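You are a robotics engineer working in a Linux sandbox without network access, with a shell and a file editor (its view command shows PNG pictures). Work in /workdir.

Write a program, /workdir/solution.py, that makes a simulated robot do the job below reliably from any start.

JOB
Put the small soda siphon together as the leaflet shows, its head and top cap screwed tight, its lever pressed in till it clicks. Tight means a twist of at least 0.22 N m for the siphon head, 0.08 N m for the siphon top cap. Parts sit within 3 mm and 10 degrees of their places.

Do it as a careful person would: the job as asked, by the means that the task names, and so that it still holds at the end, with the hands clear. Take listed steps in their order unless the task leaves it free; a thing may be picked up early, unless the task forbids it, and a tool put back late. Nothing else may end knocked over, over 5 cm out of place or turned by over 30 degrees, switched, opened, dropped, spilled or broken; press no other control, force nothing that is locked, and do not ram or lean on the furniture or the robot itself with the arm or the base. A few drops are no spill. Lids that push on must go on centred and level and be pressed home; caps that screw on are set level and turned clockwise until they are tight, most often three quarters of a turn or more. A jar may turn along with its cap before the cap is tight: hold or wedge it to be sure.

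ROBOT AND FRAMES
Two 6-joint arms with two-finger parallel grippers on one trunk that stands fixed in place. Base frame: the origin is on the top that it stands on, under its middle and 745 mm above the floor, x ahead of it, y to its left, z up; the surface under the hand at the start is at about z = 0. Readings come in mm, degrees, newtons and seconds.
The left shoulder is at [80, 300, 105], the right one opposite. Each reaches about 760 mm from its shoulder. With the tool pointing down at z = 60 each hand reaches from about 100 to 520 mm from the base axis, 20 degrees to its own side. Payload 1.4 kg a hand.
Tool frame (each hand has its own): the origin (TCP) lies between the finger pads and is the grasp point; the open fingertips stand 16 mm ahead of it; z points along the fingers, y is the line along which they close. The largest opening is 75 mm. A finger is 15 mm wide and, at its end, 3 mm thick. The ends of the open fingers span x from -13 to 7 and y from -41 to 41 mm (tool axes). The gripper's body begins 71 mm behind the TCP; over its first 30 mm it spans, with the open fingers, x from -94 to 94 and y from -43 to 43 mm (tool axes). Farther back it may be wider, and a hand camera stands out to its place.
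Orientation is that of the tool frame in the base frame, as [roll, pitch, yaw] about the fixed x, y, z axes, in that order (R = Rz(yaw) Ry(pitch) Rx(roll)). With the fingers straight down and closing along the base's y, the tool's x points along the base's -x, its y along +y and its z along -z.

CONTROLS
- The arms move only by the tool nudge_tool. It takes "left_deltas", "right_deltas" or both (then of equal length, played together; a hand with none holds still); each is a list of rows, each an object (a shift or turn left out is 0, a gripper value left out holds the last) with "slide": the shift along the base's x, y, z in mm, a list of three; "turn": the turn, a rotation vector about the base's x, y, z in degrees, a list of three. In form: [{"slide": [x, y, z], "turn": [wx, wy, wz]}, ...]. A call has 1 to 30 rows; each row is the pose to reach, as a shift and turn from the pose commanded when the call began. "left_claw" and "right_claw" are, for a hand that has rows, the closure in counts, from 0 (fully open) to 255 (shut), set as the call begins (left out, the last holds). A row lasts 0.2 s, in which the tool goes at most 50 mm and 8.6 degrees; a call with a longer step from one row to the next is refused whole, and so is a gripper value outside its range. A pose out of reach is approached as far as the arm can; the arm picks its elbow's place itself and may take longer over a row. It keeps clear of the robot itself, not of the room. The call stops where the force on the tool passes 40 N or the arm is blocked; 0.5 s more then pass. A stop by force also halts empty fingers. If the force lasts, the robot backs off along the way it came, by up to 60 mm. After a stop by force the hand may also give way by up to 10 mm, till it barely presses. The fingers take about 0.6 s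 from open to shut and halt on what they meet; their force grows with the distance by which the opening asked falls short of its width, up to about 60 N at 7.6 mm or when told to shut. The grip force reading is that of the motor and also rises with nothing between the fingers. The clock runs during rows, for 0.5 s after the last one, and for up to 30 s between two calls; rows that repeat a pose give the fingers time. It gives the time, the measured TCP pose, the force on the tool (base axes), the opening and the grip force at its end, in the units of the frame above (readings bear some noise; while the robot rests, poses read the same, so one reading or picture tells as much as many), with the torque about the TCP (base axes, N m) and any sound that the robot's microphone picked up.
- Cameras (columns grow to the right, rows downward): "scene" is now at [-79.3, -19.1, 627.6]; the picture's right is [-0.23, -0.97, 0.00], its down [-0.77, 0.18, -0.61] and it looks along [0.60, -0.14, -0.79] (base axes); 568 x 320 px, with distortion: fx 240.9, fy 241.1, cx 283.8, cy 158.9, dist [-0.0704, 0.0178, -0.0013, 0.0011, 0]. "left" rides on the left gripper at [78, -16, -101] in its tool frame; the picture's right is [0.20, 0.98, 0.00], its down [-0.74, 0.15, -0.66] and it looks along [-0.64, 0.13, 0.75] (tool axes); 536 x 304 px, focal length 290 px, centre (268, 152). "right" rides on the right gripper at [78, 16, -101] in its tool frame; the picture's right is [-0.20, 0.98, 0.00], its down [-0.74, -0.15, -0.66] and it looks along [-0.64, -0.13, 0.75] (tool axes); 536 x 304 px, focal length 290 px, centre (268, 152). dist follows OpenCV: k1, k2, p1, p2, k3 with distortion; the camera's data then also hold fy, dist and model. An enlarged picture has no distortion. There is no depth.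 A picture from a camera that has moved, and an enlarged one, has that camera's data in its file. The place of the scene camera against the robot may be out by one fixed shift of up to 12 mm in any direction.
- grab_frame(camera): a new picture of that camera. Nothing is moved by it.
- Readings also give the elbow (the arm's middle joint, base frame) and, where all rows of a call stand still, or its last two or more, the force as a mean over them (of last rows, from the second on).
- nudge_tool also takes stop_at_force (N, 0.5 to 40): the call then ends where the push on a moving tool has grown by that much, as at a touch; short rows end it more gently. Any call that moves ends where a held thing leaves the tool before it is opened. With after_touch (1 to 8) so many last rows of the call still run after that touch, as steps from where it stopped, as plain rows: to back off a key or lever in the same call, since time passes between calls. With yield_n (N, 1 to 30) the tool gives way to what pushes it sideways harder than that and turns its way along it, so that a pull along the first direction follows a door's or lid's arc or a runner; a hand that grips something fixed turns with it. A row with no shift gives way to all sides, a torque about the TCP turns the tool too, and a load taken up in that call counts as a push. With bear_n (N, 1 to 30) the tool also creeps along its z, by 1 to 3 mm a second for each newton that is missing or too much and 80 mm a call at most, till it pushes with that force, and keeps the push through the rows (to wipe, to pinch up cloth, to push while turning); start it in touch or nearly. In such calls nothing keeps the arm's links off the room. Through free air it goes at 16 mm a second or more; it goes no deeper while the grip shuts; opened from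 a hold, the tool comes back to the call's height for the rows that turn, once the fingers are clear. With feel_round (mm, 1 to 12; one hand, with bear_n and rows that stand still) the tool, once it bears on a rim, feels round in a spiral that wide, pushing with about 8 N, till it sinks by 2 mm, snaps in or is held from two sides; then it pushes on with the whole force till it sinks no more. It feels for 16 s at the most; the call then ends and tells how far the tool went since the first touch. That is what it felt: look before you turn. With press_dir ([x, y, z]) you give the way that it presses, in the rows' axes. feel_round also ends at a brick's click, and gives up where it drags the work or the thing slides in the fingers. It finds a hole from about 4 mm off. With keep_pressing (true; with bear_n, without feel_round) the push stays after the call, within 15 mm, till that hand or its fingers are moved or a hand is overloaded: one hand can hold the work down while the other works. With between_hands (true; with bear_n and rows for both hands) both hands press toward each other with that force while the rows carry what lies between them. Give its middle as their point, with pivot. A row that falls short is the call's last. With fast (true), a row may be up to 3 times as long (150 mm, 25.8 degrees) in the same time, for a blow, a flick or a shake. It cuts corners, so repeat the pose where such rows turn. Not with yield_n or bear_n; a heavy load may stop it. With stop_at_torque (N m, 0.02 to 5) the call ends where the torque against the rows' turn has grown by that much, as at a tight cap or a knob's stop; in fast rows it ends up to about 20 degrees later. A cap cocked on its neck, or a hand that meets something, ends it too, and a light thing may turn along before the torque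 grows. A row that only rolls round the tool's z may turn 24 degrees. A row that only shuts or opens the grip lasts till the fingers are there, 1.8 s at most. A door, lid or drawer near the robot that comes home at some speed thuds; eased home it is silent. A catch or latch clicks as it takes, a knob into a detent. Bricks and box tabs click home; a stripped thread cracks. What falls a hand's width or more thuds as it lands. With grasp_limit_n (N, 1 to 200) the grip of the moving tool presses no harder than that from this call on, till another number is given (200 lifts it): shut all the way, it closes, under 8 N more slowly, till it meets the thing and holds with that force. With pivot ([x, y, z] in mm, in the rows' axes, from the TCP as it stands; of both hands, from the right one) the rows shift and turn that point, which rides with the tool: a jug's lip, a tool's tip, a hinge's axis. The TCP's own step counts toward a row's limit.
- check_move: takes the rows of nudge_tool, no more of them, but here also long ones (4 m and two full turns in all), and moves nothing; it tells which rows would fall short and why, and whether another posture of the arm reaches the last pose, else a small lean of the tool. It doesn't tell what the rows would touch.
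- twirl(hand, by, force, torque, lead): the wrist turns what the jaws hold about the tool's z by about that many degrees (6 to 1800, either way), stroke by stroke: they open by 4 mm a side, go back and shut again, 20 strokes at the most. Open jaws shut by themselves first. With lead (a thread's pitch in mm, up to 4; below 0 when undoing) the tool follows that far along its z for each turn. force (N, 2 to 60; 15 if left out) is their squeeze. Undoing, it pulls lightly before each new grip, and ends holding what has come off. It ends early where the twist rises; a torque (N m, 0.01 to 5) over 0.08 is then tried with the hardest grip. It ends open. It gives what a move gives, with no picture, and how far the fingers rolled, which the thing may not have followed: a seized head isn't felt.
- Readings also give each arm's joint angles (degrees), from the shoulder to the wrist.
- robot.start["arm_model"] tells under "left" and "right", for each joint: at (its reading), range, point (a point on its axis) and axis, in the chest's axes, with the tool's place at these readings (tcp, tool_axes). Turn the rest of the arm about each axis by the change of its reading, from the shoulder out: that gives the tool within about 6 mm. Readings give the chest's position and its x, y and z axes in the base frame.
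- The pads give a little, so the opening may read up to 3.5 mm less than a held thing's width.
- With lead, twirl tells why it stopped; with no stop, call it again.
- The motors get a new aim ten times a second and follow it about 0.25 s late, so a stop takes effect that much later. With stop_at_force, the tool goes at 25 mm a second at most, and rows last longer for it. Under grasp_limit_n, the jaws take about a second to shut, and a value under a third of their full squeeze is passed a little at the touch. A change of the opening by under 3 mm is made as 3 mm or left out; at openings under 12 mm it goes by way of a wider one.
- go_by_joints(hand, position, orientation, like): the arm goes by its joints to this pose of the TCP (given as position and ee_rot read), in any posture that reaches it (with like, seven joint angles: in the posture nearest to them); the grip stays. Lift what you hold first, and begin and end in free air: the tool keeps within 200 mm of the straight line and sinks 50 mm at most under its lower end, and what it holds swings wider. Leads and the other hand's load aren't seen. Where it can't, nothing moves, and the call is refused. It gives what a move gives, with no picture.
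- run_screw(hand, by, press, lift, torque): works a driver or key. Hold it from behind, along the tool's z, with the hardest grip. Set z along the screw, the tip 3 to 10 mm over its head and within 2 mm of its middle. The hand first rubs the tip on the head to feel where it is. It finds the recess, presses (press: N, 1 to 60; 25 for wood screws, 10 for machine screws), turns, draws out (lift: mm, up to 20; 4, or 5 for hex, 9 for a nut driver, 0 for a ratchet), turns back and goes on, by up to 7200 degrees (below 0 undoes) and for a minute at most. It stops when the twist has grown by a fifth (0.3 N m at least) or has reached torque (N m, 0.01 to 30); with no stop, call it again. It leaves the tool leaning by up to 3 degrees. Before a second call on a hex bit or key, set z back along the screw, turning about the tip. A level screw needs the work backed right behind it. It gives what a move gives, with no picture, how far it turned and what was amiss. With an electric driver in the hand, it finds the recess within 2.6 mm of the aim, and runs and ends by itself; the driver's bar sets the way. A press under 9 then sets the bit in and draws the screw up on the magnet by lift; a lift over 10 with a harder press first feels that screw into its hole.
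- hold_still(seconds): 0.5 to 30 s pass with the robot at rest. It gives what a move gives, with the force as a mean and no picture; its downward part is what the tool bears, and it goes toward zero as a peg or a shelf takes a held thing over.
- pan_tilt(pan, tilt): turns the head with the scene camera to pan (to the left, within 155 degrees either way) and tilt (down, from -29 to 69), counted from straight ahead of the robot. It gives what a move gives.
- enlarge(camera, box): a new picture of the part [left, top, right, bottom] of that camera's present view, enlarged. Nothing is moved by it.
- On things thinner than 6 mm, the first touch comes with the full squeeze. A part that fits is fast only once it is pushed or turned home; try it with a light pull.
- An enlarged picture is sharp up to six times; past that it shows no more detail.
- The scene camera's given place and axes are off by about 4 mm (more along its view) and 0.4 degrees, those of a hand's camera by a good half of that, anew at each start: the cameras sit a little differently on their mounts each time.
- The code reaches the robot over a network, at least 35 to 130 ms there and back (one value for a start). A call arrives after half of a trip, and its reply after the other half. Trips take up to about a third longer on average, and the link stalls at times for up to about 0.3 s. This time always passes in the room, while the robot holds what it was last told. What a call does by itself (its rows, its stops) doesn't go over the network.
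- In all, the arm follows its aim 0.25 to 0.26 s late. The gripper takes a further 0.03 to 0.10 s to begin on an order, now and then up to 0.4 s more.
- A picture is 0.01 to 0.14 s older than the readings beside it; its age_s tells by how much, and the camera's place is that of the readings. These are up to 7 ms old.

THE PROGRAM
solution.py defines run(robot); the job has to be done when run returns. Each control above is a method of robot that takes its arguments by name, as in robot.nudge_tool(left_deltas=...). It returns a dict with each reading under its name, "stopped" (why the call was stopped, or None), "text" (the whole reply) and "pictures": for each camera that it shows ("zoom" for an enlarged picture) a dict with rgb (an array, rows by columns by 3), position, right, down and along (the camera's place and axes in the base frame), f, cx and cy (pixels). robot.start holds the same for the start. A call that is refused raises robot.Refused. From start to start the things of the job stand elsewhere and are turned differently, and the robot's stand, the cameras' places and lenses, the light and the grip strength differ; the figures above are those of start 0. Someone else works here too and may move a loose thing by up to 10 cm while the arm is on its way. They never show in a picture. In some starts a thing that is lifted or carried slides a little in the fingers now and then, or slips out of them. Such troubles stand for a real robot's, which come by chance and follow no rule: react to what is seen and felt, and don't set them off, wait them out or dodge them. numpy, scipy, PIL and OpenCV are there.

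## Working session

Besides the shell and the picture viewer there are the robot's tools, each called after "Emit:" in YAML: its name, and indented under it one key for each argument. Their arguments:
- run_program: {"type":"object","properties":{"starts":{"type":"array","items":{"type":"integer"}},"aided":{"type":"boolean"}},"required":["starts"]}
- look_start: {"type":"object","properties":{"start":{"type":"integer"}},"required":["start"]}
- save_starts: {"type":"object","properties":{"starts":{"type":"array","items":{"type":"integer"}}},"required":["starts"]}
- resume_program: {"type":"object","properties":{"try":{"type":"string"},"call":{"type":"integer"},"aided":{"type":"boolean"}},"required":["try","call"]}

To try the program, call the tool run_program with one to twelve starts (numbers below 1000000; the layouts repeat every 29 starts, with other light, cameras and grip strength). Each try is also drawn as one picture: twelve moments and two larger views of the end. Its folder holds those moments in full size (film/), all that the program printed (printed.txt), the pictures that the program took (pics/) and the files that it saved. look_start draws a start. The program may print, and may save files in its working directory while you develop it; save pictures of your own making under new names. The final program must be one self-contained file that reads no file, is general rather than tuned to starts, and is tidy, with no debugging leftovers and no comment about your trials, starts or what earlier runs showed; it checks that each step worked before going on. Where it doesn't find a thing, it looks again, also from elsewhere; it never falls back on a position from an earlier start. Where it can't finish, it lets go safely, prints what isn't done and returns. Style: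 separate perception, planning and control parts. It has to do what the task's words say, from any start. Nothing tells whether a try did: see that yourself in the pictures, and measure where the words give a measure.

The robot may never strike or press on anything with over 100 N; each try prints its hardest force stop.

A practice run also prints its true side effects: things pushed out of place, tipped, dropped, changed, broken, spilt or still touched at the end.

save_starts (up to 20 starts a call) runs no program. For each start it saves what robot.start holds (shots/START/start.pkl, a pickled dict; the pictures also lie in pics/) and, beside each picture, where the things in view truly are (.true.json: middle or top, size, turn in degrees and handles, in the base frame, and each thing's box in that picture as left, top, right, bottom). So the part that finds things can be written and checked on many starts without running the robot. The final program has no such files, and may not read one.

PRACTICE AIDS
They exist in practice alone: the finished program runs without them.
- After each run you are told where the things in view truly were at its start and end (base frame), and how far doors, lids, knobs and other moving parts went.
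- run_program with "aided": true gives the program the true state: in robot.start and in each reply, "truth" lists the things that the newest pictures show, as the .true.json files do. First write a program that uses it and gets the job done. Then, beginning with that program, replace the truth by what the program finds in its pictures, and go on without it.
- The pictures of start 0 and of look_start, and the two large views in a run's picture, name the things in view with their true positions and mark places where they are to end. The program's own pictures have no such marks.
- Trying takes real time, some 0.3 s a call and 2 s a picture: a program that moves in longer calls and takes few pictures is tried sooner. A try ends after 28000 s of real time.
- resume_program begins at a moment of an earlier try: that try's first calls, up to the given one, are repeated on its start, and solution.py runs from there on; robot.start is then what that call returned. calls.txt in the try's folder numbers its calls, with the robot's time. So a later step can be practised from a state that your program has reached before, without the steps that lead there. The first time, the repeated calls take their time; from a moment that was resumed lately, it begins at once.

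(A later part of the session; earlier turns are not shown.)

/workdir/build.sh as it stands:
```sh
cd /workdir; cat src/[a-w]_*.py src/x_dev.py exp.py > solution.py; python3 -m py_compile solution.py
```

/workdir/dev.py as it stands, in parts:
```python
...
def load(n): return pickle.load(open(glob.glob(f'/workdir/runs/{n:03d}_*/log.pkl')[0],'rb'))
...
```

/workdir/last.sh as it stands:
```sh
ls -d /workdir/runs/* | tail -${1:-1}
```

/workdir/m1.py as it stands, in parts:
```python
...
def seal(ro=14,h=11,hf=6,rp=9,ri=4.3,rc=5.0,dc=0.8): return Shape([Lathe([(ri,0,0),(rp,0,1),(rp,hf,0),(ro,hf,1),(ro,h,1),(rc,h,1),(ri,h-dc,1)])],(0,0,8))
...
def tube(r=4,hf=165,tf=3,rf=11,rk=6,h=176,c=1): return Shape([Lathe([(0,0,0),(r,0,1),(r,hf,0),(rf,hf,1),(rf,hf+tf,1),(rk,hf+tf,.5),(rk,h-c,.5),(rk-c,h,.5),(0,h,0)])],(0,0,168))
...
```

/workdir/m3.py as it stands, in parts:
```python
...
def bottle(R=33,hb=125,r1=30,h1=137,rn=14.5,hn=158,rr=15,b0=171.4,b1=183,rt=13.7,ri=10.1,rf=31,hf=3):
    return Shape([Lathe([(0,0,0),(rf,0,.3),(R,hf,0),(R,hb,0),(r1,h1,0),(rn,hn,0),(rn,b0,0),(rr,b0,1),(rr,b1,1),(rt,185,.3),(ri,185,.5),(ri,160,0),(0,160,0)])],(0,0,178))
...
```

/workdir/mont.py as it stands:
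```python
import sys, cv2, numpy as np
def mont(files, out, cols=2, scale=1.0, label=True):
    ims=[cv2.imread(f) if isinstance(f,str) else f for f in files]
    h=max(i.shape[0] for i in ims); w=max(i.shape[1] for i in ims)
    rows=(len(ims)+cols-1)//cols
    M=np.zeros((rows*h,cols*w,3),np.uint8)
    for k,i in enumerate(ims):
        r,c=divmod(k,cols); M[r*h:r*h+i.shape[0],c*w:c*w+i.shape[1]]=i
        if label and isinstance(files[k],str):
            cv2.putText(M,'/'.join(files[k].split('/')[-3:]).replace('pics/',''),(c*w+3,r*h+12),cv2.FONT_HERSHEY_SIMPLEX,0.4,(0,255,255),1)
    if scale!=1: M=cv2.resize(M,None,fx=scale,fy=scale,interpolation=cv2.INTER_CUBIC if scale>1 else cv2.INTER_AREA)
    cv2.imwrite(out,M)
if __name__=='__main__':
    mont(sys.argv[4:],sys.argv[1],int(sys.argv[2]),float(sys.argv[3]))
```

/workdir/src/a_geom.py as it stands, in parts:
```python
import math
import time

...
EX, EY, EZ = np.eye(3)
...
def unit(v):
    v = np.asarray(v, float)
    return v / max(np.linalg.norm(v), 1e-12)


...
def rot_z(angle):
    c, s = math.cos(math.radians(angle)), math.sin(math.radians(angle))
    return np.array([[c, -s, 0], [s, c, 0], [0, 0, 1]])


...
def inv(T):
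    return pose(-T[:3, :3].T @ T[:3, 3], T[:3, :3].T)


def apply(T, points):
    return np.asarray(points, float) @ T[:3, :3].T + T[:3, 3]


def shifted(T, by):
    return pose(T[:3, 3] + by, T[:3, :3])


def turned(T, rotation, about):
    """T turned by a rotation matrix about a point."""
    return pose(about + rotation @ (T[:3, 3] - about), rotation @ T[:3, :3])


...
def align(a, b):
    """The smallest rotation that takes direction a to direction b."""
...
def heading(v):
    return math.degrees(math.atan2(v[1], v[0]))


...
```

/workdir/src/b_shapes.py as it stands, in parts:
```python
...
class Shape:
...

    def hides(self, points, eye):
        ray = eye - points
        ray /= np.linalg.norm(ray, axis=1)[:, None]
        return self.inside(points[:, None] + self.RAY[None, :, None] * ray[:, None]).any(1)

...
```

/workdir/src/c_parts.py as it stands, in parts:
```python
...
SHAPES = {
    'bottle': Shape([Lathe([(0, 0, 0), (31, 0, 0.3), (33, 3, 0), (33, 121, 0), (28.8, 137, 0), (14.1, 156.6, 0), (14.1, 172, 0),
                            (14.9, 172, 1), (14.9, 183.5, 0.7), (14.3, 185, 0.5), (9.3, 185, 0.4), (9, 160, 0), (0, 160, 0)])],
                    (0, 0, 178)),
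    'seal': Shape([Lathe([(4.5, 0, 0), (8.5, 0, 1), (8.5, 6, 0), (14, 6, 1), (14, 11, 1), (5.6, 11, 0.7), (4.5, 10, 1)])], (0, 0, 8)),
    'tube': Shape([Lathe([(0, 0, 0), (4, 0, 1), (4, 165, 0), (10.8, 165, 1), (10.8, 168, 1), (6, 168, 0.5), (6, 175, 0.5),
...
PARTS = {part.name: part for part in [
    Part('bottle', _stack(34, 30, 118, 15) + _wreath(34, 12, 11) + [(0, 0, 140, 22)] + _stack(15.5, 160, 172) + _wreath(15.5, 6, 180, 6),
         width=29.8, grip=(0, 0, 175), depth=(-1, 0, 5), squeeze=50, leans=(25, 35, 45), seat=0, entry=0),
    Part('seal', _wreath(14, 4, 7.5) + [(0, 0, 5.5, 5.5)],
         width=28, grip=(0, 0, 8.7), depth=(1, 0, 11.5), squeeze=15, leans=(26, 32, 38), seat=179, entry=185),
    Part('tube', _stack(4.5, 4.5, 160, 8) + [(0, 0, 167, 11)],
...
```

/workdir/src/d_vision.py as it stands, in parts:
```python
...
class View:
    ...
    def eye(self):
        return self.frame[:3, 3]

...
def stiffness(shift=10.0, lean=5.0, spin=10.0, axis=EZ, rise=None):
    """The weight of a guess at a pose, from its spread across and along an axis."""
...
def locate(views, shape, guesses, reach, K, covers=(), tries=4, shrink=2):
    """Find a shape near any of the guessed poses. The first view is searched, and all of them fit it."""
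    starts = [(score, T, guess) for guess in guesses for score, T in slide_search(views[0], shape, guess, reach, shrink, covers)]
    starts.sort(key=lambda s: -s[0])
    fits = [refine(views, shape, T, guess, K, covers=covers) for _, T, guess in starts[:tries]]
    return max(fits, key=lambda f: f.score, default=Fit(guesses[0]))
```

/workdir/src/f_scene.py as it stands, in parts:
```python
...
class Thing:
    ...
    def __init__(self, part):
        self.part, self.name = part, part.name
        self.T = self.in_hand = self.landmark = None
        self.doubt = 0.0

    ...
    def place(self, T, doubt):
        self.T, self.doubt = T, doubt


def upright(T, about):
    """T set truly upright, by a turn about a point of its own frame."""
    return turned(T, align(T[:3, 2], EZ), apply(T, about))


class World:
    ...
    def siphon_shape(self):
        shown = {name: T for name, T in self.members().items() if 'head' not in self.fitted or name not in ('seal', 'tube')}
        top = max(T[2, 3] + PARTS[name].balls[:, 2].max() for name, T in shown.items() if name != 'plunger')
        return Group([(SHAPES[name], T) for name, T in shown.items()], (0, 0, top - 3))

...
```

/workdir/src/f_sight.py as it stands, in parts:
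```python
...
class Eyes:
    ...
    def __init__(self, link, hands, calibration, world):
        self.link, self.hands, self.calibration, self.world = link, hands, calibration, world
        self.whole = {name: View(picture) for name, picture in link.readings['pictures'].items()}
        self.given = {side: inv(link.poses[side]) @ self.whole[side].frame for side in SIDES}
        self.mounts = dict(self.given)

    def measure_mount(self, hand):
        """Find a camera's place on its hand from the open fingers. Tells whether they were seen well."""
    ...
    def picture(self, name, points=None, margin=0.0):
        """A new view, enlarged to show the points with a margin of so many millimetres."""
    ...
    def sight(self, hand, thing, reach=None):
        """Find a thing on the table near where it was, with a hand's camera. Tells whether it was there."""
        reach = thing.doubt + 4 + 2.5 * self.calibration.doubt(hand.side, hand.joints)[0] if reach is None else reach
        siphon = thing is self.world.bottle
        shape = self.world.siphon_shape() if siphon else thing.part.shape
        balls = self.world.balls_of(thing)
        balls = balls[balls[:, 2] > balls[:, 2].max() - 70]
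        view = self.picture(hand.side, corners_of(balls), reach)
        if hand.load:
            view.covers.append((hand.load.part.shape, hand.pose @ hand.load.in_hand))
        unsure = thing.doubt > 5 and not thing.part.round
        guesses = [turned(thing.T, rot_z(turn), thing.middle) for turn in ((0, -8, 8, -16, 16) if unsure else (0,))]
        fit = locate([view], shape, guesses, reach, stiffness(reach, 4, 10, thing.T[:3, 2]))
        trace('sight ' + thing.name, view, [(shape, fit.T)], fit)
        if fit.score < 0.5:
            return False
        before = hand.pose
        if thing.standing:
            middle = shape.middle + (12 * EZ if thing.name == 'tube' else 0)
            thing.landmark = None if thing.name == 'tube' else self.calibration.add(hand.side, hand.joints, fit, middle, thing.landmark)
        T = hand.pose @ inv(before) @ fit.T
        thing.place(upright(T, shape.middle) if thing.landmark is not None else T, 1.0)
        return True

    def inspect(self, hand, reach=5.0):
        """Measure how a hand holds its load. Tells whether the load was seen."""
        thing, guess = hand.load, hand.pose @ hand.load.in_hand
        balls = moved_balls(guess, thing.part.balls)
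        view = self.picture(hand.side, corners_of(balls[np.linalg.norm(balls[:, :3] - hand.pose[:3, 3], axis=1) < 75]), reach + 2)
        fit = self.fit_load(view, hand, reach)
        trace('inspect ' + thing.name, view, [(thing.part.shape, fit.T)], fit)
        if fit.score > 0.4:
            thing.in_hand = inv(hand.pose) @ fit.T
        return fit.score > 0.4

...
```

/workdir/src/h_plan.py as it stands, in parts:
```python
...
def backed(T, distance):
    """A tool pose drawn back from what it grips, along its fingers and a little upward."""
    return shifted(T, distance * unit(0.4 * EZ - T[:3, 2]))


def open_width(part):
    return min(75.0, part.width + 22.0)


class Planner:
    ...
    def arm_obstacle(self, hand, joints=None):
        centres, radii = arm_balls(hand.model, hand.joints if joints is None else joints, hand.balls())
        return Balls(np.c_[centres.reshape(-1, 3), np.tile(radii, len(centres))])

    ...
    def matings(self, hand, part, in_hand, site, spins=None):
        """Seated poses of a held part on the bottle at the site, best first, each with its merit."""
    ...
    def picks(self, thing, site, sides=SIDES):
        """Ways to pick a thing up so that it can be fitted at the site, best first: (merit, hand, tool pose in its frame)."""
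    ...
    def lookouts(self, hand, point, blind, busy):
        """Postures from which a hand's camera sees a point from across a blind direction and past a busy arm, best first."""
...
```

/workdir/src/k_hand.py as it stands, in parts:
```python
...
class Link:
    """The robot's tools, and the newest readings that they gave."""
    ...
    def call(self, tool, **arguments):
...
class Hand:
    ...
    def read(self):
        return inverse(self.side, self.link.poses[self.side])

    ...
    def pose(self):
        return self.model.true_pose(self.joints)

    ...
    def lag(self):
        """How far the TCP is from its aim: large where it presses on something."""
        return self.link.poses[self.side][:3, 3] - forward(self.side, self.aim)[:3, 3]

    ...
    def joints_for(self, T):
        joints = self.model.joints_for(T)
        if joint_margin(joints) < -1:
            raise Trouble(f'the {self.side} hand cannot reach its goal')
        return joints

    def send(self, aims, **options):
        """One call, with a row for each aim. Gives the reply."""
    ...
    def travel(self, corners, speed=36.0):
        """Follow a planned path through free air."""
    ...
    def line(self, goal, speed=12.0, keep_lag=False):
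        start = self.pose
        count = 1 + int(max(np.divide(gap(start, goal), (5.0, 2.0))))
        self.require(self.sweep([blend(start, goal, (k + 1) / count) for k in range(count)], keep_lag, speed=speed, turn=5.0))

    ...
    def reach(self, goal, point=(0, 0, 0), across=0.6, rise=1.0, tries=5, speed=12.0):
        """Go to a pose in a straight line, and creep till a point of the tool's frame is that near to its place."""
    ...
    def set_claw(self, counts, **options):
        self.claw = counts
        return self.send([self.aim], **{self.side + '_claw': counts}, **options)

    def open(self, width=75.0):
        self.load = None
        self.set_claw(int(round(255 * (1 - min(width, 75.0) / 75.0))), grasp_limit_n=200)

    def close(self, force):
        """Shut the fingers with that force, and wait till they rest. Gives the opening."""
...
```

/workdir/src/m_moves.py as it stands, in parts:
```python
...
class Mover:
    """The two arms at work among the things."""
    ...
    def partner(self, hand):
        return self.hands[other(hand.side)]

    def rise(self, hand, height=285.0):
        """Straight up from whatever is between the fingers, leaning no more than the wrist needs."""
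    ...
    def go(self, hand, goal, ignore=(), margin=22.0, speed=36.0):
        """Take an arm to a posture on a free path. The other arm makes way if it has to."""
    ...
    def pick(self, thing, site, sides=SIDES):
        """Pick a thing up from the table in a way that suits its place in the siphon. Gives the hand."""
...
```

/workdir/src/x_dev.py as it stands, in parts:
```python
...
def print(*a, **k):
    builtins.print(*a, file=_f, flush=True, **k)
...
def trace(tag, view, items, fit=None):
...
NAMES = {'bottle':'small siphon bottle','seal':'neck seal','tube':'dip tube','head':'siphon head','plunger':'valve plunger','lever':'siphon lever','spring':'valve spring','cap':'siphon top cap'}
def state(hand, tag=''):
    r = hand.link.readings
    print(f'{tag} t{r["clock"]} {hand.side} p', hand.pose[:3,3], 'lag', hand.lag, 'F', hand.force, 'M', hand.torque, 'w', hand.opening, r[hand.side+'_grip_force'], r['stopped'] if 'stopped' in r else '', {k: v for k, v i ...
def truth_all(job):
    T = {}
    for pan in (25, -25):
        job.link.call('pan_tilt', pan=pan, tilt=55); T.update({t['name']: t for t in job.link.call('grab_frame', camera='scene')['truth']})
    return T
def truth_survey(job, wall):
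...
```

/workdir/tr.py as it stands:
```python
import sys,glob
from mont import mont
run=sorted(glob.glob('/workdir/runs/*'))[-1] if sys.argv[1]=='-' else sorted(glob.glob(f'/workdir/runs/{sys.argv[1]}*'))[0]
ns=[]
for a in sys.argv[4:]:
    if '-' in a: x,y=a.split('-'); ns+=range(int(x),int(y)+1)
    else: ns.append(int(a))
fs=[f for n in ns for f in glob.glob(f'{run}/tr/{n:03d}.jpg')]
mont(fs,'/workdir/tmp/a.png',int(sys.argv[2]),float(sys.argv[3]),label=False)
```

View /workdir/tmp/a.png

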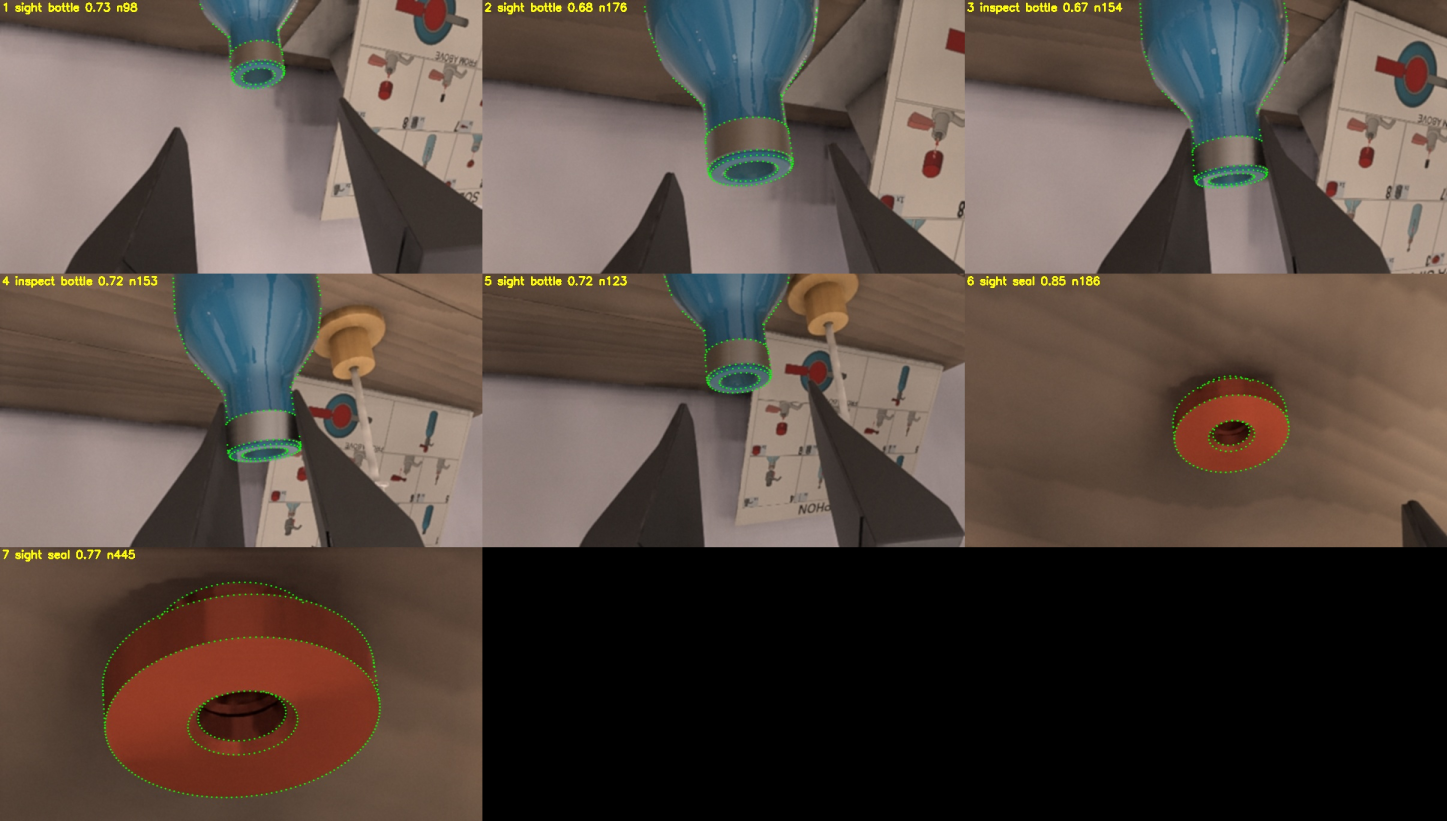

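```bash
cd /workdir && cat >> src/x_dev.py <<'EOF'
_calls = [0]; _call = Link.call
def _counted(self, tool, **a):
    r = _call(self, tool, **a); _calls[0] += 1
    if r.get('sound') or r.get('heard') or 'hear' in r.get('text', '').lower() or 'sound' in r.get('text', '').lower(): print('  SOUND', _calls[0], [l for l in r['text'].split('\n') if 'hear' in l.lower() or 'sound' in l.lower()])
    return r
Link.call = _counted
def _cls(name): return globals()[name]
class _P(pickle.Pickler):
    def persistent_id(s, o):
        if isinstance(o, type) and globals().get(o.__name__) is o and o.__module__ == Link.__module__: return ('cls', o.__name__)
        if isinstance(o, Part): return ('part', o.name)
        if o is s.robot: return ('robot', 0)
class _U(pickle.Unpickler):
    def persistent_load(s, k): return globals()[k[1]] if k[0] == 'cls' else PARTS[k[1]] if k[0] == 'part' else s.robot
def checkpoint(m, tag, extra=None):
    m.link.call('hold_still', seconds=0.5)
    for v in m.eyes.whole.values(): v._tone = {}
    with open(f'ck_{tag}.pkl', 'wb') as f:
        p = _P(f); p.robot = m.link.robot; p.dump((m, extra, _calls[0]))
    print('CHECKPOINT', tag, 'call', _calls[0])
def restore(robot, run, tag):
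    import glob
    with open(glob.glob(f'/workdir/runs/{run}*/ck_{tag}.pkl')[0], 'rb') as f:
        u = _U(f); u.robot = robot; m, extra, _calls[0] = u.load()
    return m if extra is None else (m, extra)
def snap(m, name, point, size=25, tag='snap'):
    trace(tag, m.eyes.picture(name, [point - size * EZ, point + size * EZ], 5), [])
EOF
cat > exp.py <<'EOF'
def run(robot):
    m = Mover(robot); w = m.world
    for h in m.hands.values(): m.rise(h); print(m.eyes.measure_mount(h), m.eyes.mounts[h.side][:3,3])
    for h in m.hands.values(): h.travel([h.joints, np.array([(55 if h.side=='left' else 0),-25,90,55,0,0.])])
    truth_survey(m, [-1,0,0,660])
    site=np.array([300,-10,0.])
    b=w.bottle
    real=m.planner.matings; m.planner.matings=lambda h,p,*a: [(0,None)] if p.name=='bottle' else real(h,p,*a)
    h=m.pick(b,site); del m.planner.matings
    h.line(shifted(h.pose,EZ*25),speed=8); state(h,'lifted'); m.eyes.inspect(h)
    B=h.pose@b.in_hand
    goal=pose(site+EZ*25,upright(B,(0,0,0))[:3,:3])
    h.line(goal@inv(b.in_hand),speed=20); state(h,'carried'); m.eyes.inspect(h)
    for z in (8,4,2):
        h.line(pose(site+EZ*z,goal[:3,:3])@inv(b.in_hand),speed=6,keep_lag=z<8); state(h,f'z{z}')
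    h.line(h.pose); state(h,'relaxed')
    b.place(upright(h.pose@b.in_hand,(0,0,0)),2); b.T[2,3]=0
    h.open(55); state(h,'open'); h.line(backed(h.pose,35)); m.eyes.sight(h,b); print(b.T)
    thing=w.things['seal']; part=thing.part
    merit, hand, grasp = m.planner.picks(thing, site)[0]
    hand.open(75); m.go(hand, hand.joints_for(backed(thing.T @ grasp, 50))); m.eyes.sight(hand, thing)
    hand.open(open_width(part)); hand.line(backed(thing.T @ grasp, 22)); m.eyes.sight(hand, thing, 5)
    hand.reach(thing.T @ grasp, part.depth, across=0.7, rise=0.7, speed=8)
    checkpoint(m,'seal',(hand.side,grasp))
    for width in (34,28,25,22,19,16):
        hand.set_claw(int(round(255*(1-width/75)))); hand.send([hand.aim]); state(hand,f'asked {width}'); snap(m,hand.side,thing.middle,14,f'w{width}')
    print(m.link.call('hold_still',seconds=0.5)['text'])
EOF
sh build.sh
```

```text
(no output)
```

Emit:
run_program:
  starts: [15]
  aided: true

```text
start 15: the program ran to its end; ended at 66 s after 67 calls; force stops 0; side effects: ss seal is still touched; picture: runs/012_start15/film.png
truly, at the start (base frame, mm): small siphon bottle middle [478.0, -17.0, 93.0], turned -20.0 degrees; neck seal middle [219.0, 100.0, 6.0], turned -179.0 degrees; dip tube middle [407.0, 160.0, 100.0], turned -113.0 degrees; valve plunger middle [174.0, -135.0, 19.0], turned 61.0 degrees; siphon head middle [132.0, 83.0, 15.0], turned 166.0 degrees; siphon lever middle [349.0, -91.0, 7.0], turned 28.0 degrees; siphon top cap middle [517.0, -291.0, 14.0], turned -64.0 degrees; tube stand middle [407.0, 160.0, 25.0], turned -113.0 degrees; siphon leaflet middle [599.0, 345.0, 133.0], turned -90.0 degrees; bicarbonate box middle [655.0, -570.0, 85.0], turned -100.0 degrees
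truly, at the end (base frame, mm): small siphon bottle middle [293.0, -20.0, 93.0], turned -17.0 degrees; neck seal middle [221.0, 98.0, 6.0], turned 180.0 degrees; dip tube middle [407.0, 160.0, 100.0], turned -113.0 degrees; valve plunger middle [174.0, -135.0, 19.0], turned 61.0 degrees; siphon head middle [132.0, 83.0, 15.0], turned 166.0 degrees; tube stand middle [407.0, 160.0, 25.0], turned -113.0 degrees
```

```bash
cd /workdir && cat $(sh last.sh)/out.txt | cut -c1-330 | tail -52; tail -22 $(sh last.sh)/calls.txt | head -5; python3 tr.py - 3 0.6 8-13
```

```text
closed t27.8 right p [478.33 -17.77 182.69] lag [0.27 1.26 1.05] F [-2.6 -1.   0.2] M [ 0.05 -0.1   0.01] w 28.6 53.8 None {}
lifted t29.3 right p [472.37 -21.75 189.64] lag [ -6.21  -4.15 -17.86] F [-11.2  -8.  -12.6] M [ 0.1  -0.06 -0.04] w 28.6 54.5 None {}
  # 3 inspect bottle 0.68 n152 [466.26 -25.5    6.96] axis [3.17 1.84]
carried t32.4 right p [291.23 -16.41 192.05] lag [ -5.08  -3.62 -15.26] F [ 2.9  2.7 -1.5] M [0.03 0.02 0.05] w 28.3 54.0 None {}
  # 4 inspect bottle 0.70 n156 [287.99 -21.06   9.46] axis [1.85 1.75]
z8 t34.3 right p [291.52 -17.   183.95] lag [-6.39 -5.42 -5.73] F [-0.3  0.6 -0.1] M [-0.11  0.14 -0.01] w 28.3 53.8 None {}
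z4 t35.4 right p [296.8  -11.56 183.44] lag [-7.11 -5.31 -8.5 ] F [-4.3 -4.3 -5.6] M [0.07 0.12 0.02] w 28.3 54.2 None {}
z2 t36.3 right p [295.53 -12.49 183.48] lag [-9.31 -6.04 -8.98] F [3.6 6.1 4.8] M [-0.1   0.24  0.13] w 28.3 53.7 None {}
relaxed t37.4 right p [294.73 -11.7  182.95] lag [-0.44  0.45 -0.5 ] F [-2.2 -3.4 -6.1] M [ 0.17 -0.08  0.1 ] w 28.3 53.4 None {}
open t38.4 right p [295.16 -10.68 183.24] lag [ 0.16  1.35 -0.2 ] F [0.2 0.3 0.9] M [-0.04  0.01  0.02] w 55.4 0.1 None {}
  # 5 sight bottle 0.73 n126 [296.87 -11.89  -0.59] axis [-0.09 -1.04]
[[  1.    -0.04  -0.   297.04]
 [  0.04   1.    -0.   -15.52]
 [  0.     0.     1.    -0.18]
 [  0.     0.     0.     1.  ]]
  # 6 sight seal 0.84 n184 [221.9  106.11   1.39] axis [-0.81 -0.86]
  # 7 sight seal 0.76 n448 [220.19 104.63   0.12] axis [-0.22 -0.52]
CHECKPOINT seal call 48
asked 34 t54.7 right p [219.59 100.28  19.36] lag [-0.48 -0.41 -1.04] F [ 0.6 -0.4  0.1] M [0.02 0.04 0.02] w 33.9 0.1 None {}
  # 8 w34
asked 28 t56.5 right p [219.69 100.3   19.86] lag [-0.38 -0.41 -0.54] F [-0.6 -0.8 -0.2] M [ 0.03 -0.03  0.01] w 28.0 0.8 None {}
  # 9 w28
asked 25 t58.9 right p [219.69  99.98  19.67] lag [-0.38 -0.71 -0.74] F [-0.4 -0.1 -0.2] M [ 0.05  0.01 -0.04] w 24.4 2.4 None {}
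  # 10 w25
asked 22 t60.7 right p [219.39 100.19  19.66] lag [-0.68 -0.51 -0.74] F [ 0.1 -1.4 -1.2] M [ 0.03 -0.02  0.03] w 21.3 4.6 None {}
  # 11 w22
asked 19 t62.2 right p [219.66 100.07  19.66] lag [ 0.2 -0.1  0. ] F [ 0.7 -0.9  0.5] M [ 0.    0.01 -0.01] w 19.0 8.7 None {}
  # 12 w19
asked 16 t64.3 right p [219.09 100.39  19.56] lag [0. 0. 0.] F [ 1.1 -0.1  0.3] M [ 0.02 -0.01  0.08] w 17.1 14.3 stopped in row 1 (right hand): the held thing left the tool; the commanded pose is now the measured one {}
  # 13 w16
clock: 65.5
left_position: [225.5, 538.9, 343.6]
left_ee_rot: [-179.8, 59.6, -124.7]
left_contact_force: [-0.1, -0.8, 0.3]
left_mean force: [0.14, -0.07, 0.03]
left_wrist_torque: [0.01, 0.0, 0.0]
left_grip_width: 75.0
left_grip_force: 0.2
left_joint angles: [-55.4, -24.8, 0.0, 89.7, 55.5, 89.7, -0.1]
left_elbow: [7.9, 225.0, 344.9]
right_position: [217.4, 97.3, 24.4]
right_ee_rot: [177.7, 26.0, -137.0]
right_contact_force: [-0.5, 0.3, 0.0]
right_mean force: [0.11, -0.19, -0.22]
right_wrist_torque: [0.04, -0.01, 0.02]
right_grip_width: 17.1
right_grip_force: 14.5
right_joint angles: [69.6, 23.8, 0.0, 100.0, 31.6, 99.2, 24.0]
right_elbow: [103.9, -181.1, 347.0]
chest position: [0.2, 0.0, 105.1]
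chest axes: [[1.0, 0.0, 0.0], [0.0, 1.0, 0.0], [0.0, 0.0, 1.0]]
head pan, tilt: [-25.0, 55.0]
46 51.2 s nudge_tool
47 52.0 s nudge_tool
48 53.0 s hold_still
49 54.0 s nudge_tool
50 54.7 s nudge_tool
```

View /workdir/tmp/a.png

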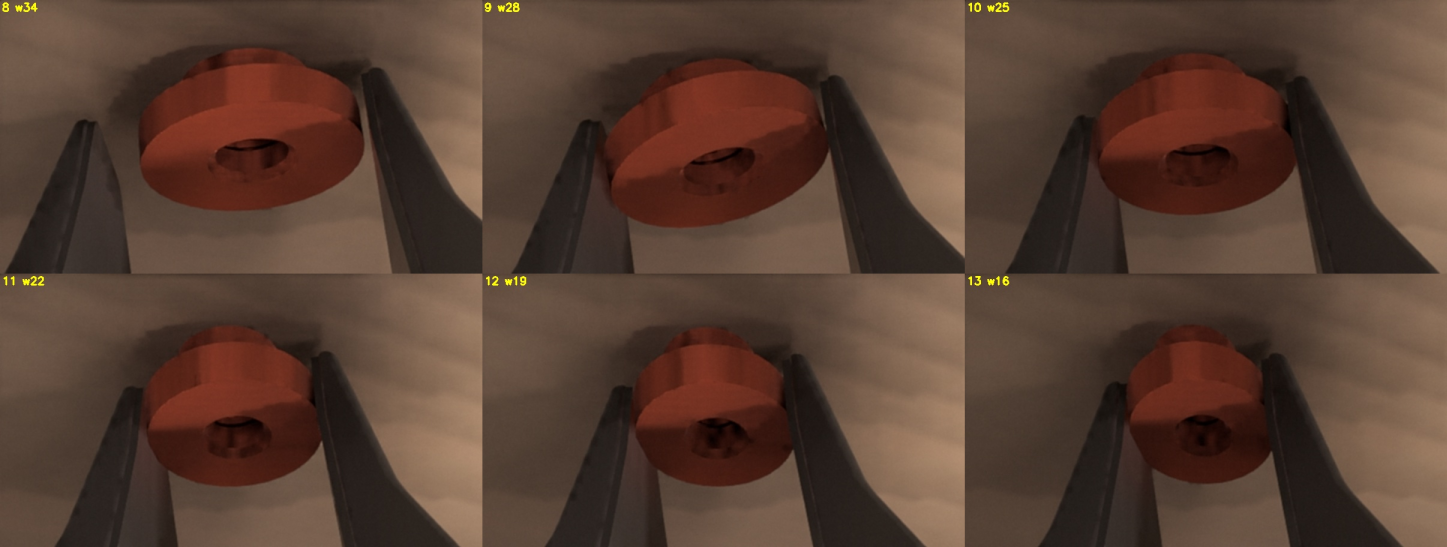

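```bash
cd /workdir && cat >> src/b_shapes.py <<'EOF'


class Squashed(Shape):
    """A soft shape, pressed together along its y to a share of its width."""

    def __init__(self, shape, share):
        self.shape, self.scale, self.middle = shape, np.array([1, share, 1]), shape.middle

    def inside(self, points):
        return self.shape.inside(points / self.scale)

    def edges(self, eye, step):
        points, tangents, weights = self.shape.edges(eye / self.scale, step)
        return points * self.scale, tangents * self.scale, weights
EOF
python3 - <<'EOF'
import re
p='/workdir/src/f_sight.py'; s=open(p).read()
s=s.replace("hand.load.part.shape","hand.load.shape").replace("[(thing.part.shape, fit.T)]","[(thing.shape, fit.T)]")
open(p,'w').write(s)
p='/workdir/src/f_scene.py'; s=open(p).read()
s=s.replace("self.part, self.name = part, part.name","self.part, self.name, self.shape = part, part.name, part.shape")
open(p,'w').write(s)
EOF
cat > exp.py <<'EOF'
def run(robot):
    m,(side,grasp)=restore(robot,'012','seal'); w=m.world; h=m.hands[side]; b=w.bottle; seal=w.things['seal']
    for t in w.things.values(): t.shape=t.part.shape
    h.set_claw(int(round(255*(1-25/75)))); h.send([h.aim]); state(h,'closed')
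    seal.in_hand=inv(h.pose)@seal.T; seal.in_hand=shifted(seal.in_hand,-EY*apply(seal.in_hand,seal.part.grip)[1])
    seal.in_hand=seal.in_hand@pose((0,0,0),rot_z(heading(seal.in_hand[1,:3])-90))
    seal.shape=Squashed(seal.part.shape,h.opening/28); h.load=seal; seal.T=None
    h.line(shifted(h.pose,EZ*25),speed=8); state(h,'lifted'); print(seal.in_hand); m.eyes.inspect(h); print(seal.in_hand)
    seat=m.planner.matings(h,seal.part,seal.in_hand,b.T[:3,3])[0][1]
    def tool(z): return pose((*b.T[:2,3],z),seat[:3,:3])@inv(seal.in_hand)
    m.go(h,h.joints_for(tool(205)))
    m.eyes.inspect(h); m.eyes.sight(h,b)
    o=m.partner(h); P=b.T[:3,3]+EZ*188
    L=m.planner.lookouts(o,P,heading(h.pose[:3,2]),m.planner.arm_obstacle(h,np.array([h.joints,h.joints_for(tool(179))]))); print(len(L),L[0])
    m.go(o,L[0][1]); m.eyes.sight(o,b)
    def watch(tag):
        v=m.eyes.picture(o.side,[P-EZ*25,P+EZ*25],8); S=h.pose@seal.in_hand
        f=locate([v],SHAPES['bottle'],[b.T],5,stiffness(5,1,1),[(seal.shape,S)]); g=locate([v],seal.shape,[S],4,stiffness(4,3,1),[(SHAPES['bottle'],f.T)])
        trace(tag,v,[(SHAPES['bottle'],f.T),(seal.shape,g.T)],g); print(tag,'watcher d',g.position-apply(f.T,(0,0,185)),'model d',S[:3,3]-b.T[:3,3]-EZ*185,'view',unit(P-v.eye))
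    h.reach(tool(191),seal.in_hand[:3,3]); m.eyes.inspect(h,2); m.eyes.sight(h,b,4); watch('191')
    h.reach(tool(188),seal.in_hand[:3,3],across=.3); watch('188')
    checkpoint(m,'seal2',(h.side,seat))
    for z in (186,184,182,180,178,176,174):
        h.line(tool(z),keep_lag=True); state(h,f'z{z}'); watch(f'z{z}')
    h.line(h.pose); state(h,'relax'); h.open(45); seal.shape=seal.part.shape; watch('open'); h.line(backed(h.pose,30)); m.eyes.sight(h,b,5)
    trace('end',m.eyes.picture(o.side,[P-EZ*25,P+EZ*25],8),[])
    h.close(40); print(truth_all(m)['neck seal'])
    checkpoint(m,'seal3')
EOF
sh build.sh
```

```text
(no output)
```

Emit:
resume_program:
  try: "012_start15"
  call: 48
  aided: true

```text
start 15: the program ran to its end; ended at 99 s after 49 calls; force stops 0; side effects: none; picture: runs/013_start15/film.png
truly, at the start (base frame, mm): small siphon bottle middle [478.0, -17.0, 93.0], turned -20.0 degrees; neck seal middle [219.0, 100.0, 6.0], turned -179.0 degrees; dip tube middle [407.0, 160.0, 100.0], turned -113.0 degrees; valve plunger middle [174.0, -135.0, 19.0], turned 61.0 degrees; siphon head middle [132.0, 83.0, 15.0], turned 166.0 degrees; siphon lever middle [349.0, -91.0, 7.0], turned 28.0 degrees; siphon top cap middle [517.0, -291.0, 14.0], turned -64.0 degrees; tube stand middle [407.0, 160.0, 25.0], turned -113.0 degrees; siphon leaflet middle [599.0, 345.0, 133.0], turned -90.0 degrees; bicarbonate box middle [655.0, -570.0, 85.0], turned -100.0 degrees
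truly, at the end (base frame, mm): small siphon bottle middle [294.0, -20.0, 93.0], turned -17.0 degrees; neck seal middle [294.0, -21.0, 185.0], turned -177.0 degrees; dip tube middle [407.0, 160.0, 100.0], turned -113.0 degrees; valve plunger middle [174.0, -135.0, 19.0], turned 61.0 degrees; siphon head middle [132.0, 83.0, 15.0], turned 166.0 degrees; siphon lever middle [349.0, -91.0, 7.0], turned 28.0 degrees; siphon top cap middle [517.0, -291.0, 14.0], turned -64.0 degrees; tube stand middle [407.0, 160.0, 25.0], turned -113.0 degrees
```

```bash
cd /workdir && cat $(sh last.sh)/out.txt | cut -c1-430 | tail -62; python3 tr.py - 4 0.48 1-18
```

```text
closed t59.3 right p [219.29 100.19  19.46] lag [-0.78 -0.51 -0.94] F [ 0.2 -0.8  0. ] M [0.03 0.02 0.01] w 25.2 1.6 None {}
lifted t60.9 right p [218.11  98.34  39.48] lag [-0.64 -2.04 -4.97] F [-0.1 -1.  -1.7] M [ 0.04 -0.01 -0.02] w 25.2 1.8 None {}
[[-0.9  -0.   -0.44  5.18]
 [ 0.    1.   -0.    0.02]
 [ 0.44 -0.   -0.9  19.02]
 [ 0.    0.    0.    1.  ]]
  # 1 inspect seal 0.69 n404 [219.85  99.28  20.78] axis [0.17 0.51]
[[-0.9  -0.   -0.43  5.13]
 [-0.    1.   -0.    0.02]
 [ 0.43 -0.   -0.9  17.67]
 [ 0.    0.    0.    1.  ]]
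  # 2 inspect seal 0.69 n400 [299.41 -17.59 206.01] axis [-0.38  0.03]
  # 3 sight bottle 0.74 n127 [294.71 -16.74  -1.75] axis [0.27 0.45]
7 (np.float64(38.88669287659981), array([-60.99, -32.06, 122.02,  30.29, -13.63,  -8.77]))
  # 4 sight bottle 0.70 n64 [276.81 -35.01  -2.64] axis [2.32 2.99]
  # 5 inspect seal 0.67 n495 [295.2  -23.93 190.75] axis [0.16 0.07]
  # 6 sight bottle 0.70 n173 [291.97 -20.03  -1.12] axis [0.38 0.44]
  # 7 191 0.74 n107 [297.8  -24.62 190.22] axis [0.6  0.73]
191 watcher d [ 4.32 -4.51  5.33] model d [ 2.04 -5.17  6.82] view [ 0.75 -0.66 -0.12]
  # 8 188 0.77 n112 [295.62 -18.97 185.32] axis [0.29 0.86]
188 watcher d [2.   1.31 0.57] model d [0.16 1.58 2.58] view [ 0.75 -0.66 -0.12]
CHECKPOINT seal2 call 70
z186 t79.4 right p [290.5  -19.96 204.68] lag [ 0.57  0.66 -0.32] F [0.7 1.9 1.6] M [-0.01  0.   -0.01] w 25.2 1.7 None {}
  # 9 z186 0.77 n112 [295.06 -19.47 185.24] axis [0.68 0.82]
z186 watcher d [1.42 0.75 0.45] model d [-0.18  0.69  2.37] view [ 0.75 -0.66 -0.12]
z184 t80.5 right p [290.3  -20.68 203.5 ] lag [0.27 0.59 1.06] F [4.9 6.9 6.4] M [-0.07  0.06 -0.03] w 25.2 1.7 None {}
  # 10 z184 0.74 n89 [295.01 -19.99 183.92] axis [0.41 0.3 ]
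z184 watcher d [ 1.3   0.36 -0.72] model d [-0.33 -0.03  1.2 ] view [ 0.75 -0.66 -0.12]
z182 t81.6 right p [290.21 -21.26 202.83] lag [-0.5   0.3   3.75] F [0.7 1.9 3.4] M [-0.04  0.02  0.03] w 25.2 1.6 None {}
  # 11 z182 0.74 n86 [294.77 -20.37 183.38] axis [ 0.1  -0.07]
z182 watcher d [ 1.05 -0.2  -1.34] model d [-0.33 -0.56  0.54] view [ 0.75 -0.66 -0.12]
z180 t82.9 right p [290.12 -20.83 202.46] lag [-1.5   0.66  8.04] F [1.5 1.2 6.3] M [-0.03  0.05  0.04] w 25.2 1.9 None {}
  # 12 z180 0.76 n83 [294.89 -20.21 183.47] axis [-0.48 -0.66]
z180 watcher d [ 1.14 -0.17 -1.29] model d [-0.27  0.07  0.22] view [ 0.75 -0.66 -0.12]
z178 t84.2 right p [290.57 -20.34 202.05] lag [-0.3   0.11 13.91] F [-4.9 -5.   0.2] M [ 0.02 -0.08 -0.05] w 25.2 1.4 None {}
  # 13 z178 0.77 n81 [295.54 -19.49 183.61] axis [-0.58 -0.67]
z178 watcher d [ 0.95 -0.09 -1.27] model d [ 0.15  0.55 -0.2 ] view [ 0.75 -0.66 -0.12]
z176 t85.5 right p [292.9  -17.78 202.56] lag [ 1.87  3.57 22.24] F [0.4 0.6 8.9] M [-0.04  0.05 -0.03] w 25.2 1.7 None {}
  # 14 z176 0.76 n80 [298.06 -16.51 184.17] axis [-1.11 -1.48]
z176 watcher d [ 3.62 -1.89 -1.67] model d [2.7  3.34 0.38] view [ 0.75 -0.66 -0.12]
z174 t87.0 right p [294.13 -16.43 202.19] lag [ 6.34  7.98 31.81] F [-5.3 -5.3  6.3] M [ 0.09 -0.04 -0.02] w 25.2 1.3 None {}
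  # 15 z174 0.76 n81 [299.62 -14.85 184.4 ] axis [-1.85 -2.31]
z174 watcher d [ 0.91  0.08 -1.06] model d [4.11 4.9  0.06] view [ 0.75 -0.66 -0.12]
relax t89.0 right p [293.08 -18.01 203.51] lag [-1.1  -1.54  1.3 ] F [4.6 4.9 6.7] M [-0.07  0.08 -0.14] w 25.2 1.2 None {}
  # 16 open 0.75 n87 [294.   -20.67 178.91] axis [0.21 0.64]
open watcher d [-4.27  3.06 -4.64] model d [ 3.11  3.51 -0.51] view [ 0.75 -0.66 -0.12]
  # 17 sight bottle 0.64 n170 [291.96 -19.16  -0.23] axis [0.38 0.13]
  # 18 end
{'name': 'neck seal', 'centre': [294.0, -21.0, 185.0], 'size': [28.0, 28.0, 11.0], 'yaw': -177.0, 'tilt': 0, 'foot_top_z': [179.0, 190.0]}
CHECKPOINT seal3 call 97
```

View /workdir/tmp/a.png

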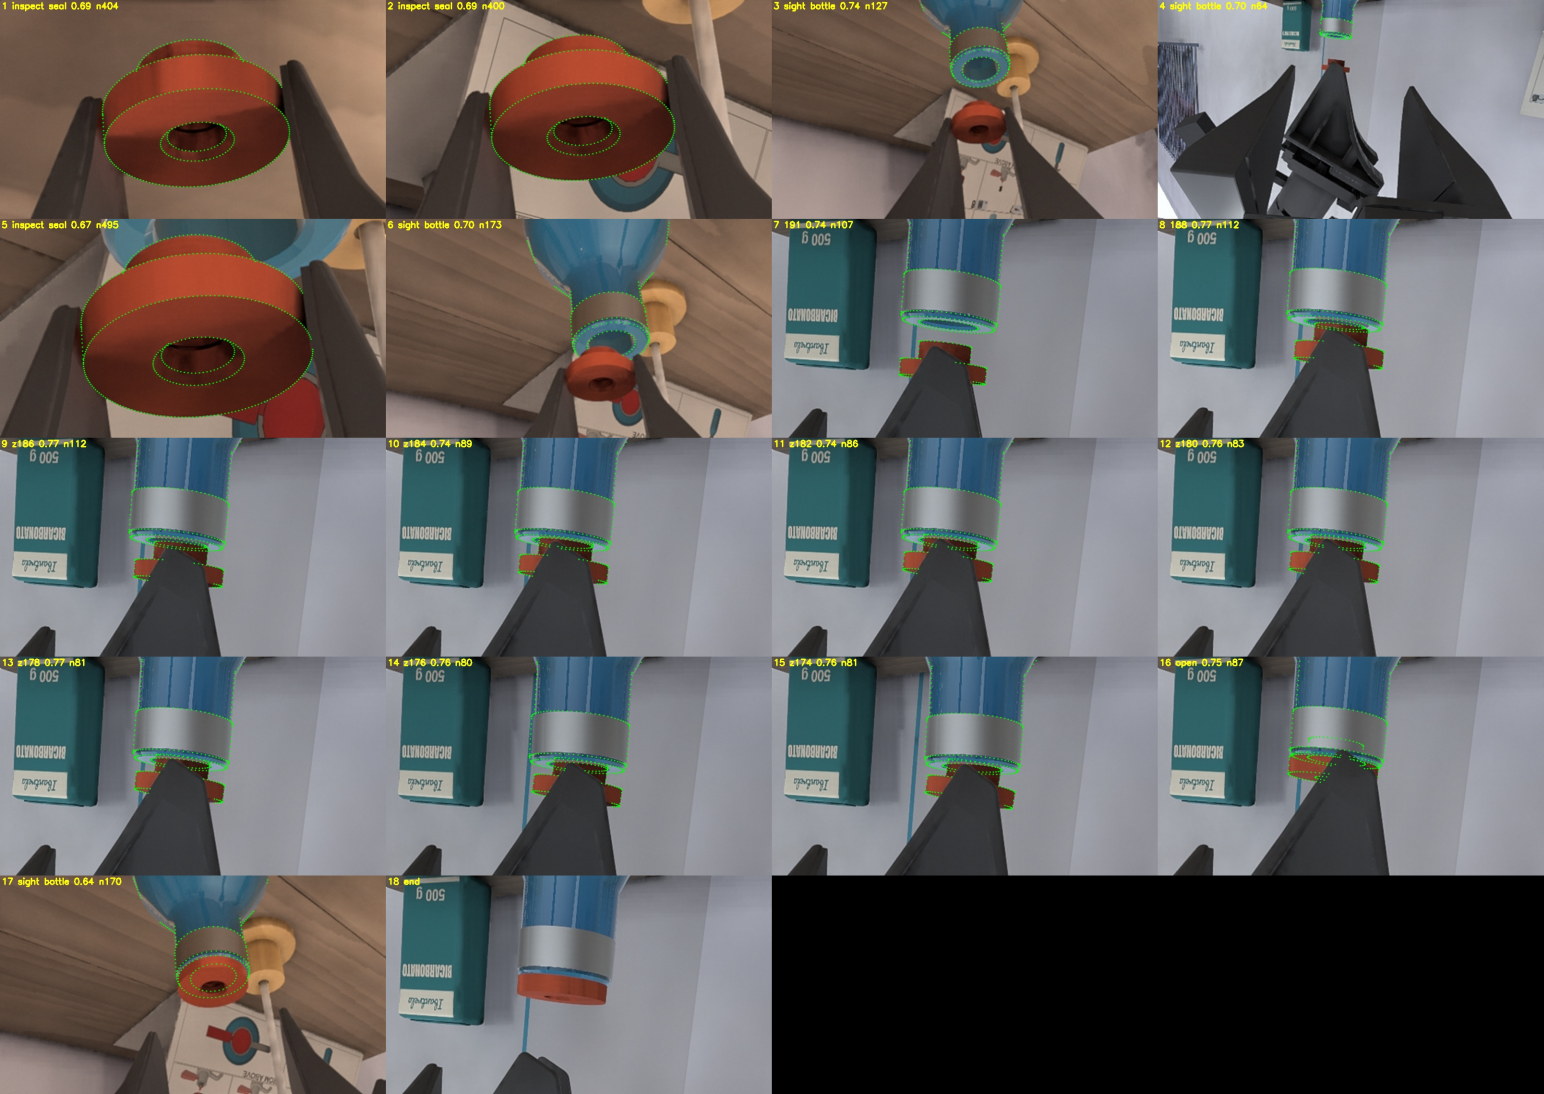

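```bash
cd /workdir && python3 - <<'EOF'
p='/workdir/src/b_shapes.py'; s=open(p).read()
s=s.replace('''    def hides(self, points, eye):
        ray''','''    def around(self, middle):
        """The same shape, to be fitted about another point."""
        twin = copy.copy(self)
        twin.middle = np.array(middle, float)
        return twin

    def hides(self, points, eye):
        ray''')
open(p,'w').write(s)
p='/workdir/src/a_geom.py'; s=open(p).read()
s=s.replace("import math\n","import copy\nimport math\n",1)
open(p,'w').write(s)
p='/workdir/src/f_sight.py'; s=open(p).read()
s=s.replace('''        self.mounts = dict(self.given)
''','''        self.mounts = dict(self.given)
        self.drift = {name: np.zeros(3) for name in self.whole}
''')
s+='''
    def compare(self, name, hand, mouth, reach):
        """In one picture: how far a load's foot is off its reckoned place over the siphon. Gives that and its weight, or None."""
        siphon, load = self.world.siphon_shape().around(mouth * EZ), hand.load.shape.around((0, 0, 0))
        drift = self.drift[name]
        T, held = shifted(self.world.bottle.T, drift), shifted(hand.pose @ hand.load.in_hand, drift)
        centre = apply(T, siphon.middle)
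        wide = 20.0 if name == 'scene' and not drift.any() else 5.0
        view = self.picture(name, [centre - 16 * EZ, held[:3, 3] + 16 * EZ], max(wide, reach))
        view.covers = [(shape, where if name == hand.side else shifted(where, drift)) for shape, where in view.covers]
        below = locate([view], siphon, [T], wide, stiffness(wide, 1, 3), [(load, held)] if wide < 10 else ())
        move = apply(below.T, siphon.middle) - centre
        guess, sight = shifted(held, move), unit(centre - view.eye)
        above = locate([view], load, [guess], reach, stiffness(reach, 1.5, 2, sight, rise=1.5), [(siphon, below.T)])
        trace(f'compare {name} {below.score:.2f}', view, [(siphon, below.T), (load, above.T)], above)
        if below.score < 0.45 or above.score < 0.4:
            return None
        if name != hand.side:
            self.drift[name] = drift + move
        across = np.eye(3) - np.outer(sight, sight)
        spread = across @ (above.covariance[:3, :3] + below.covariance[:3, :3]) @ across * 4 + 0.15 ** 2 * np.eye(3)
        print('     bias', name, across @ (above.position - guess[:3, 3]), 'sight', sight, 'move', move, 'sd', np.sqrt(np.diag(spread)))
        return above.position - guess[:3, 3], across @ np.linalg.inv(spread) @ across

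    def bias(self, hand, cameras, mouth, reach=4.0):
        """How far a load's foot is off its reckoned place over the siphon, by several cameras, and the standard error of that."""
        H, g = np.diag([reach ** -2, reach ** -2, 1.5 ** -2]), np.zeros(3)
        for name in cameras:
            seen = self.compare(name, hand, mouth, reach)
            if seen:
                H, g = H + seen[1], g + seen[1] @ seen[0]
        covariance = np.linalg.inv(H)
        return covariance @ g, math.sqrt(covariance[0, 0] + covariance[1, 1])
'''
open(p,'w').write(s)
EOF
cat >> src/x_dev.py <<'EOF'
def upgrade(m):
    if not hasattr(m.eyes, 'drift'): m.eyes.drift = {name: np.zeros(3) for name in m.eyes.whole}
def tru(m, *names):
    T = {t['name']: t for t in m.link.call('grab_frame', camera='scene')['truth']}
    for n in names: print('TRUTH', T.get(NAMES[n], n))
EOF
cat > exp.py <<'EOF'
def run(robot):
    m=restore(robot,'013','seal3'); upgrade(m); w=m.world; b=w.bottle; tube=w.things['tube']
    w.fitted['seal']=pose((0,0,179)); m.link.call('pan_tilt',pan=0,tilt=50); m.eyes.picture('scene')
    h=m.pick(tube,b.T[:3,3])
    h.line(shifted(h.pose,EZ*60),speed=8); state(h,'lifted'); print(tube.in_hand); m.eyes.inspect(h); print(tube.in_hand)
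    seat=m.planner.matings(h,tube.part,tube.in_hand,b.T[:3,3])[0][1]
    bias=np.zeros(3)
    def tool(z): return pose(np.r_[b.T[:2,3],z]-bias,seat[:3,:3])@inv(tube.in_hand)
    m.go(h,h.joints_for(tool(205)),ignore=('stand',))
    o=m.partner(h); P=b.T[:3,3]+EZ*192
    L=m.planner.lookouts(o,P,0,m.planner.arm_obstacle(h,np.array([h.joints_for(tool(z)) for z in (205,140,80,25)]))); print(len(L),L[0])
    o.open(75); m.go(o,L[0][1]); m.eyes.sight(o,b)
    h.reach(tool(200),tube.in_hand[:3,3])
    bias,sd=m.eyes.bias(h,[o.side,'scene'],190,12); print(bias,sd)
    T=h.pose@tube.in_hand; g=apply(T,tube.part.grip)
    tube.in_hand=inv(h.pose)@turned(T,align(T[:3,3]-g,T[:3,3]+bias-g),g); bias=np.zeros(3)
    for z in (196,193):
        h.reach(tool(z),tube.in_hand[:3,3],across=.4); state(h,f'z{z}')
        bias,sd=m.eyes.bias(h,[o.side,'scene'],190,4); print(bias,sd,'d',(h.pose@tube.in_hand)[:3,3]+bias-b.T[:3,3])
    h.reach(tool(192),tube.in_hand[:3,3],across=.3)
    checkpoint(m,'tube2',(h.side,seat,bias))
    for z in (189,186,183,178,170,150,120,90,60,35,26):
        h.line(tool(z),keep_lag=False); state(h,f'z{z}'); print((h.pose@tube.in_hand)[:3,3]+bias-b.T[:3,3]); snap(m,o.side,P,20,f'z{z}')
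        if h.lag[2]>7: break
    h.line(h.pose); state(h,'relax'); h.open(35); h.line(backed(h.pose,30)); snap(m,o.side,P,20)
    tru(m,'tube','seal','bottle')
    checkpoint(m,'tube3')
EOF
sh build.sh
```

```text
(no output)
```

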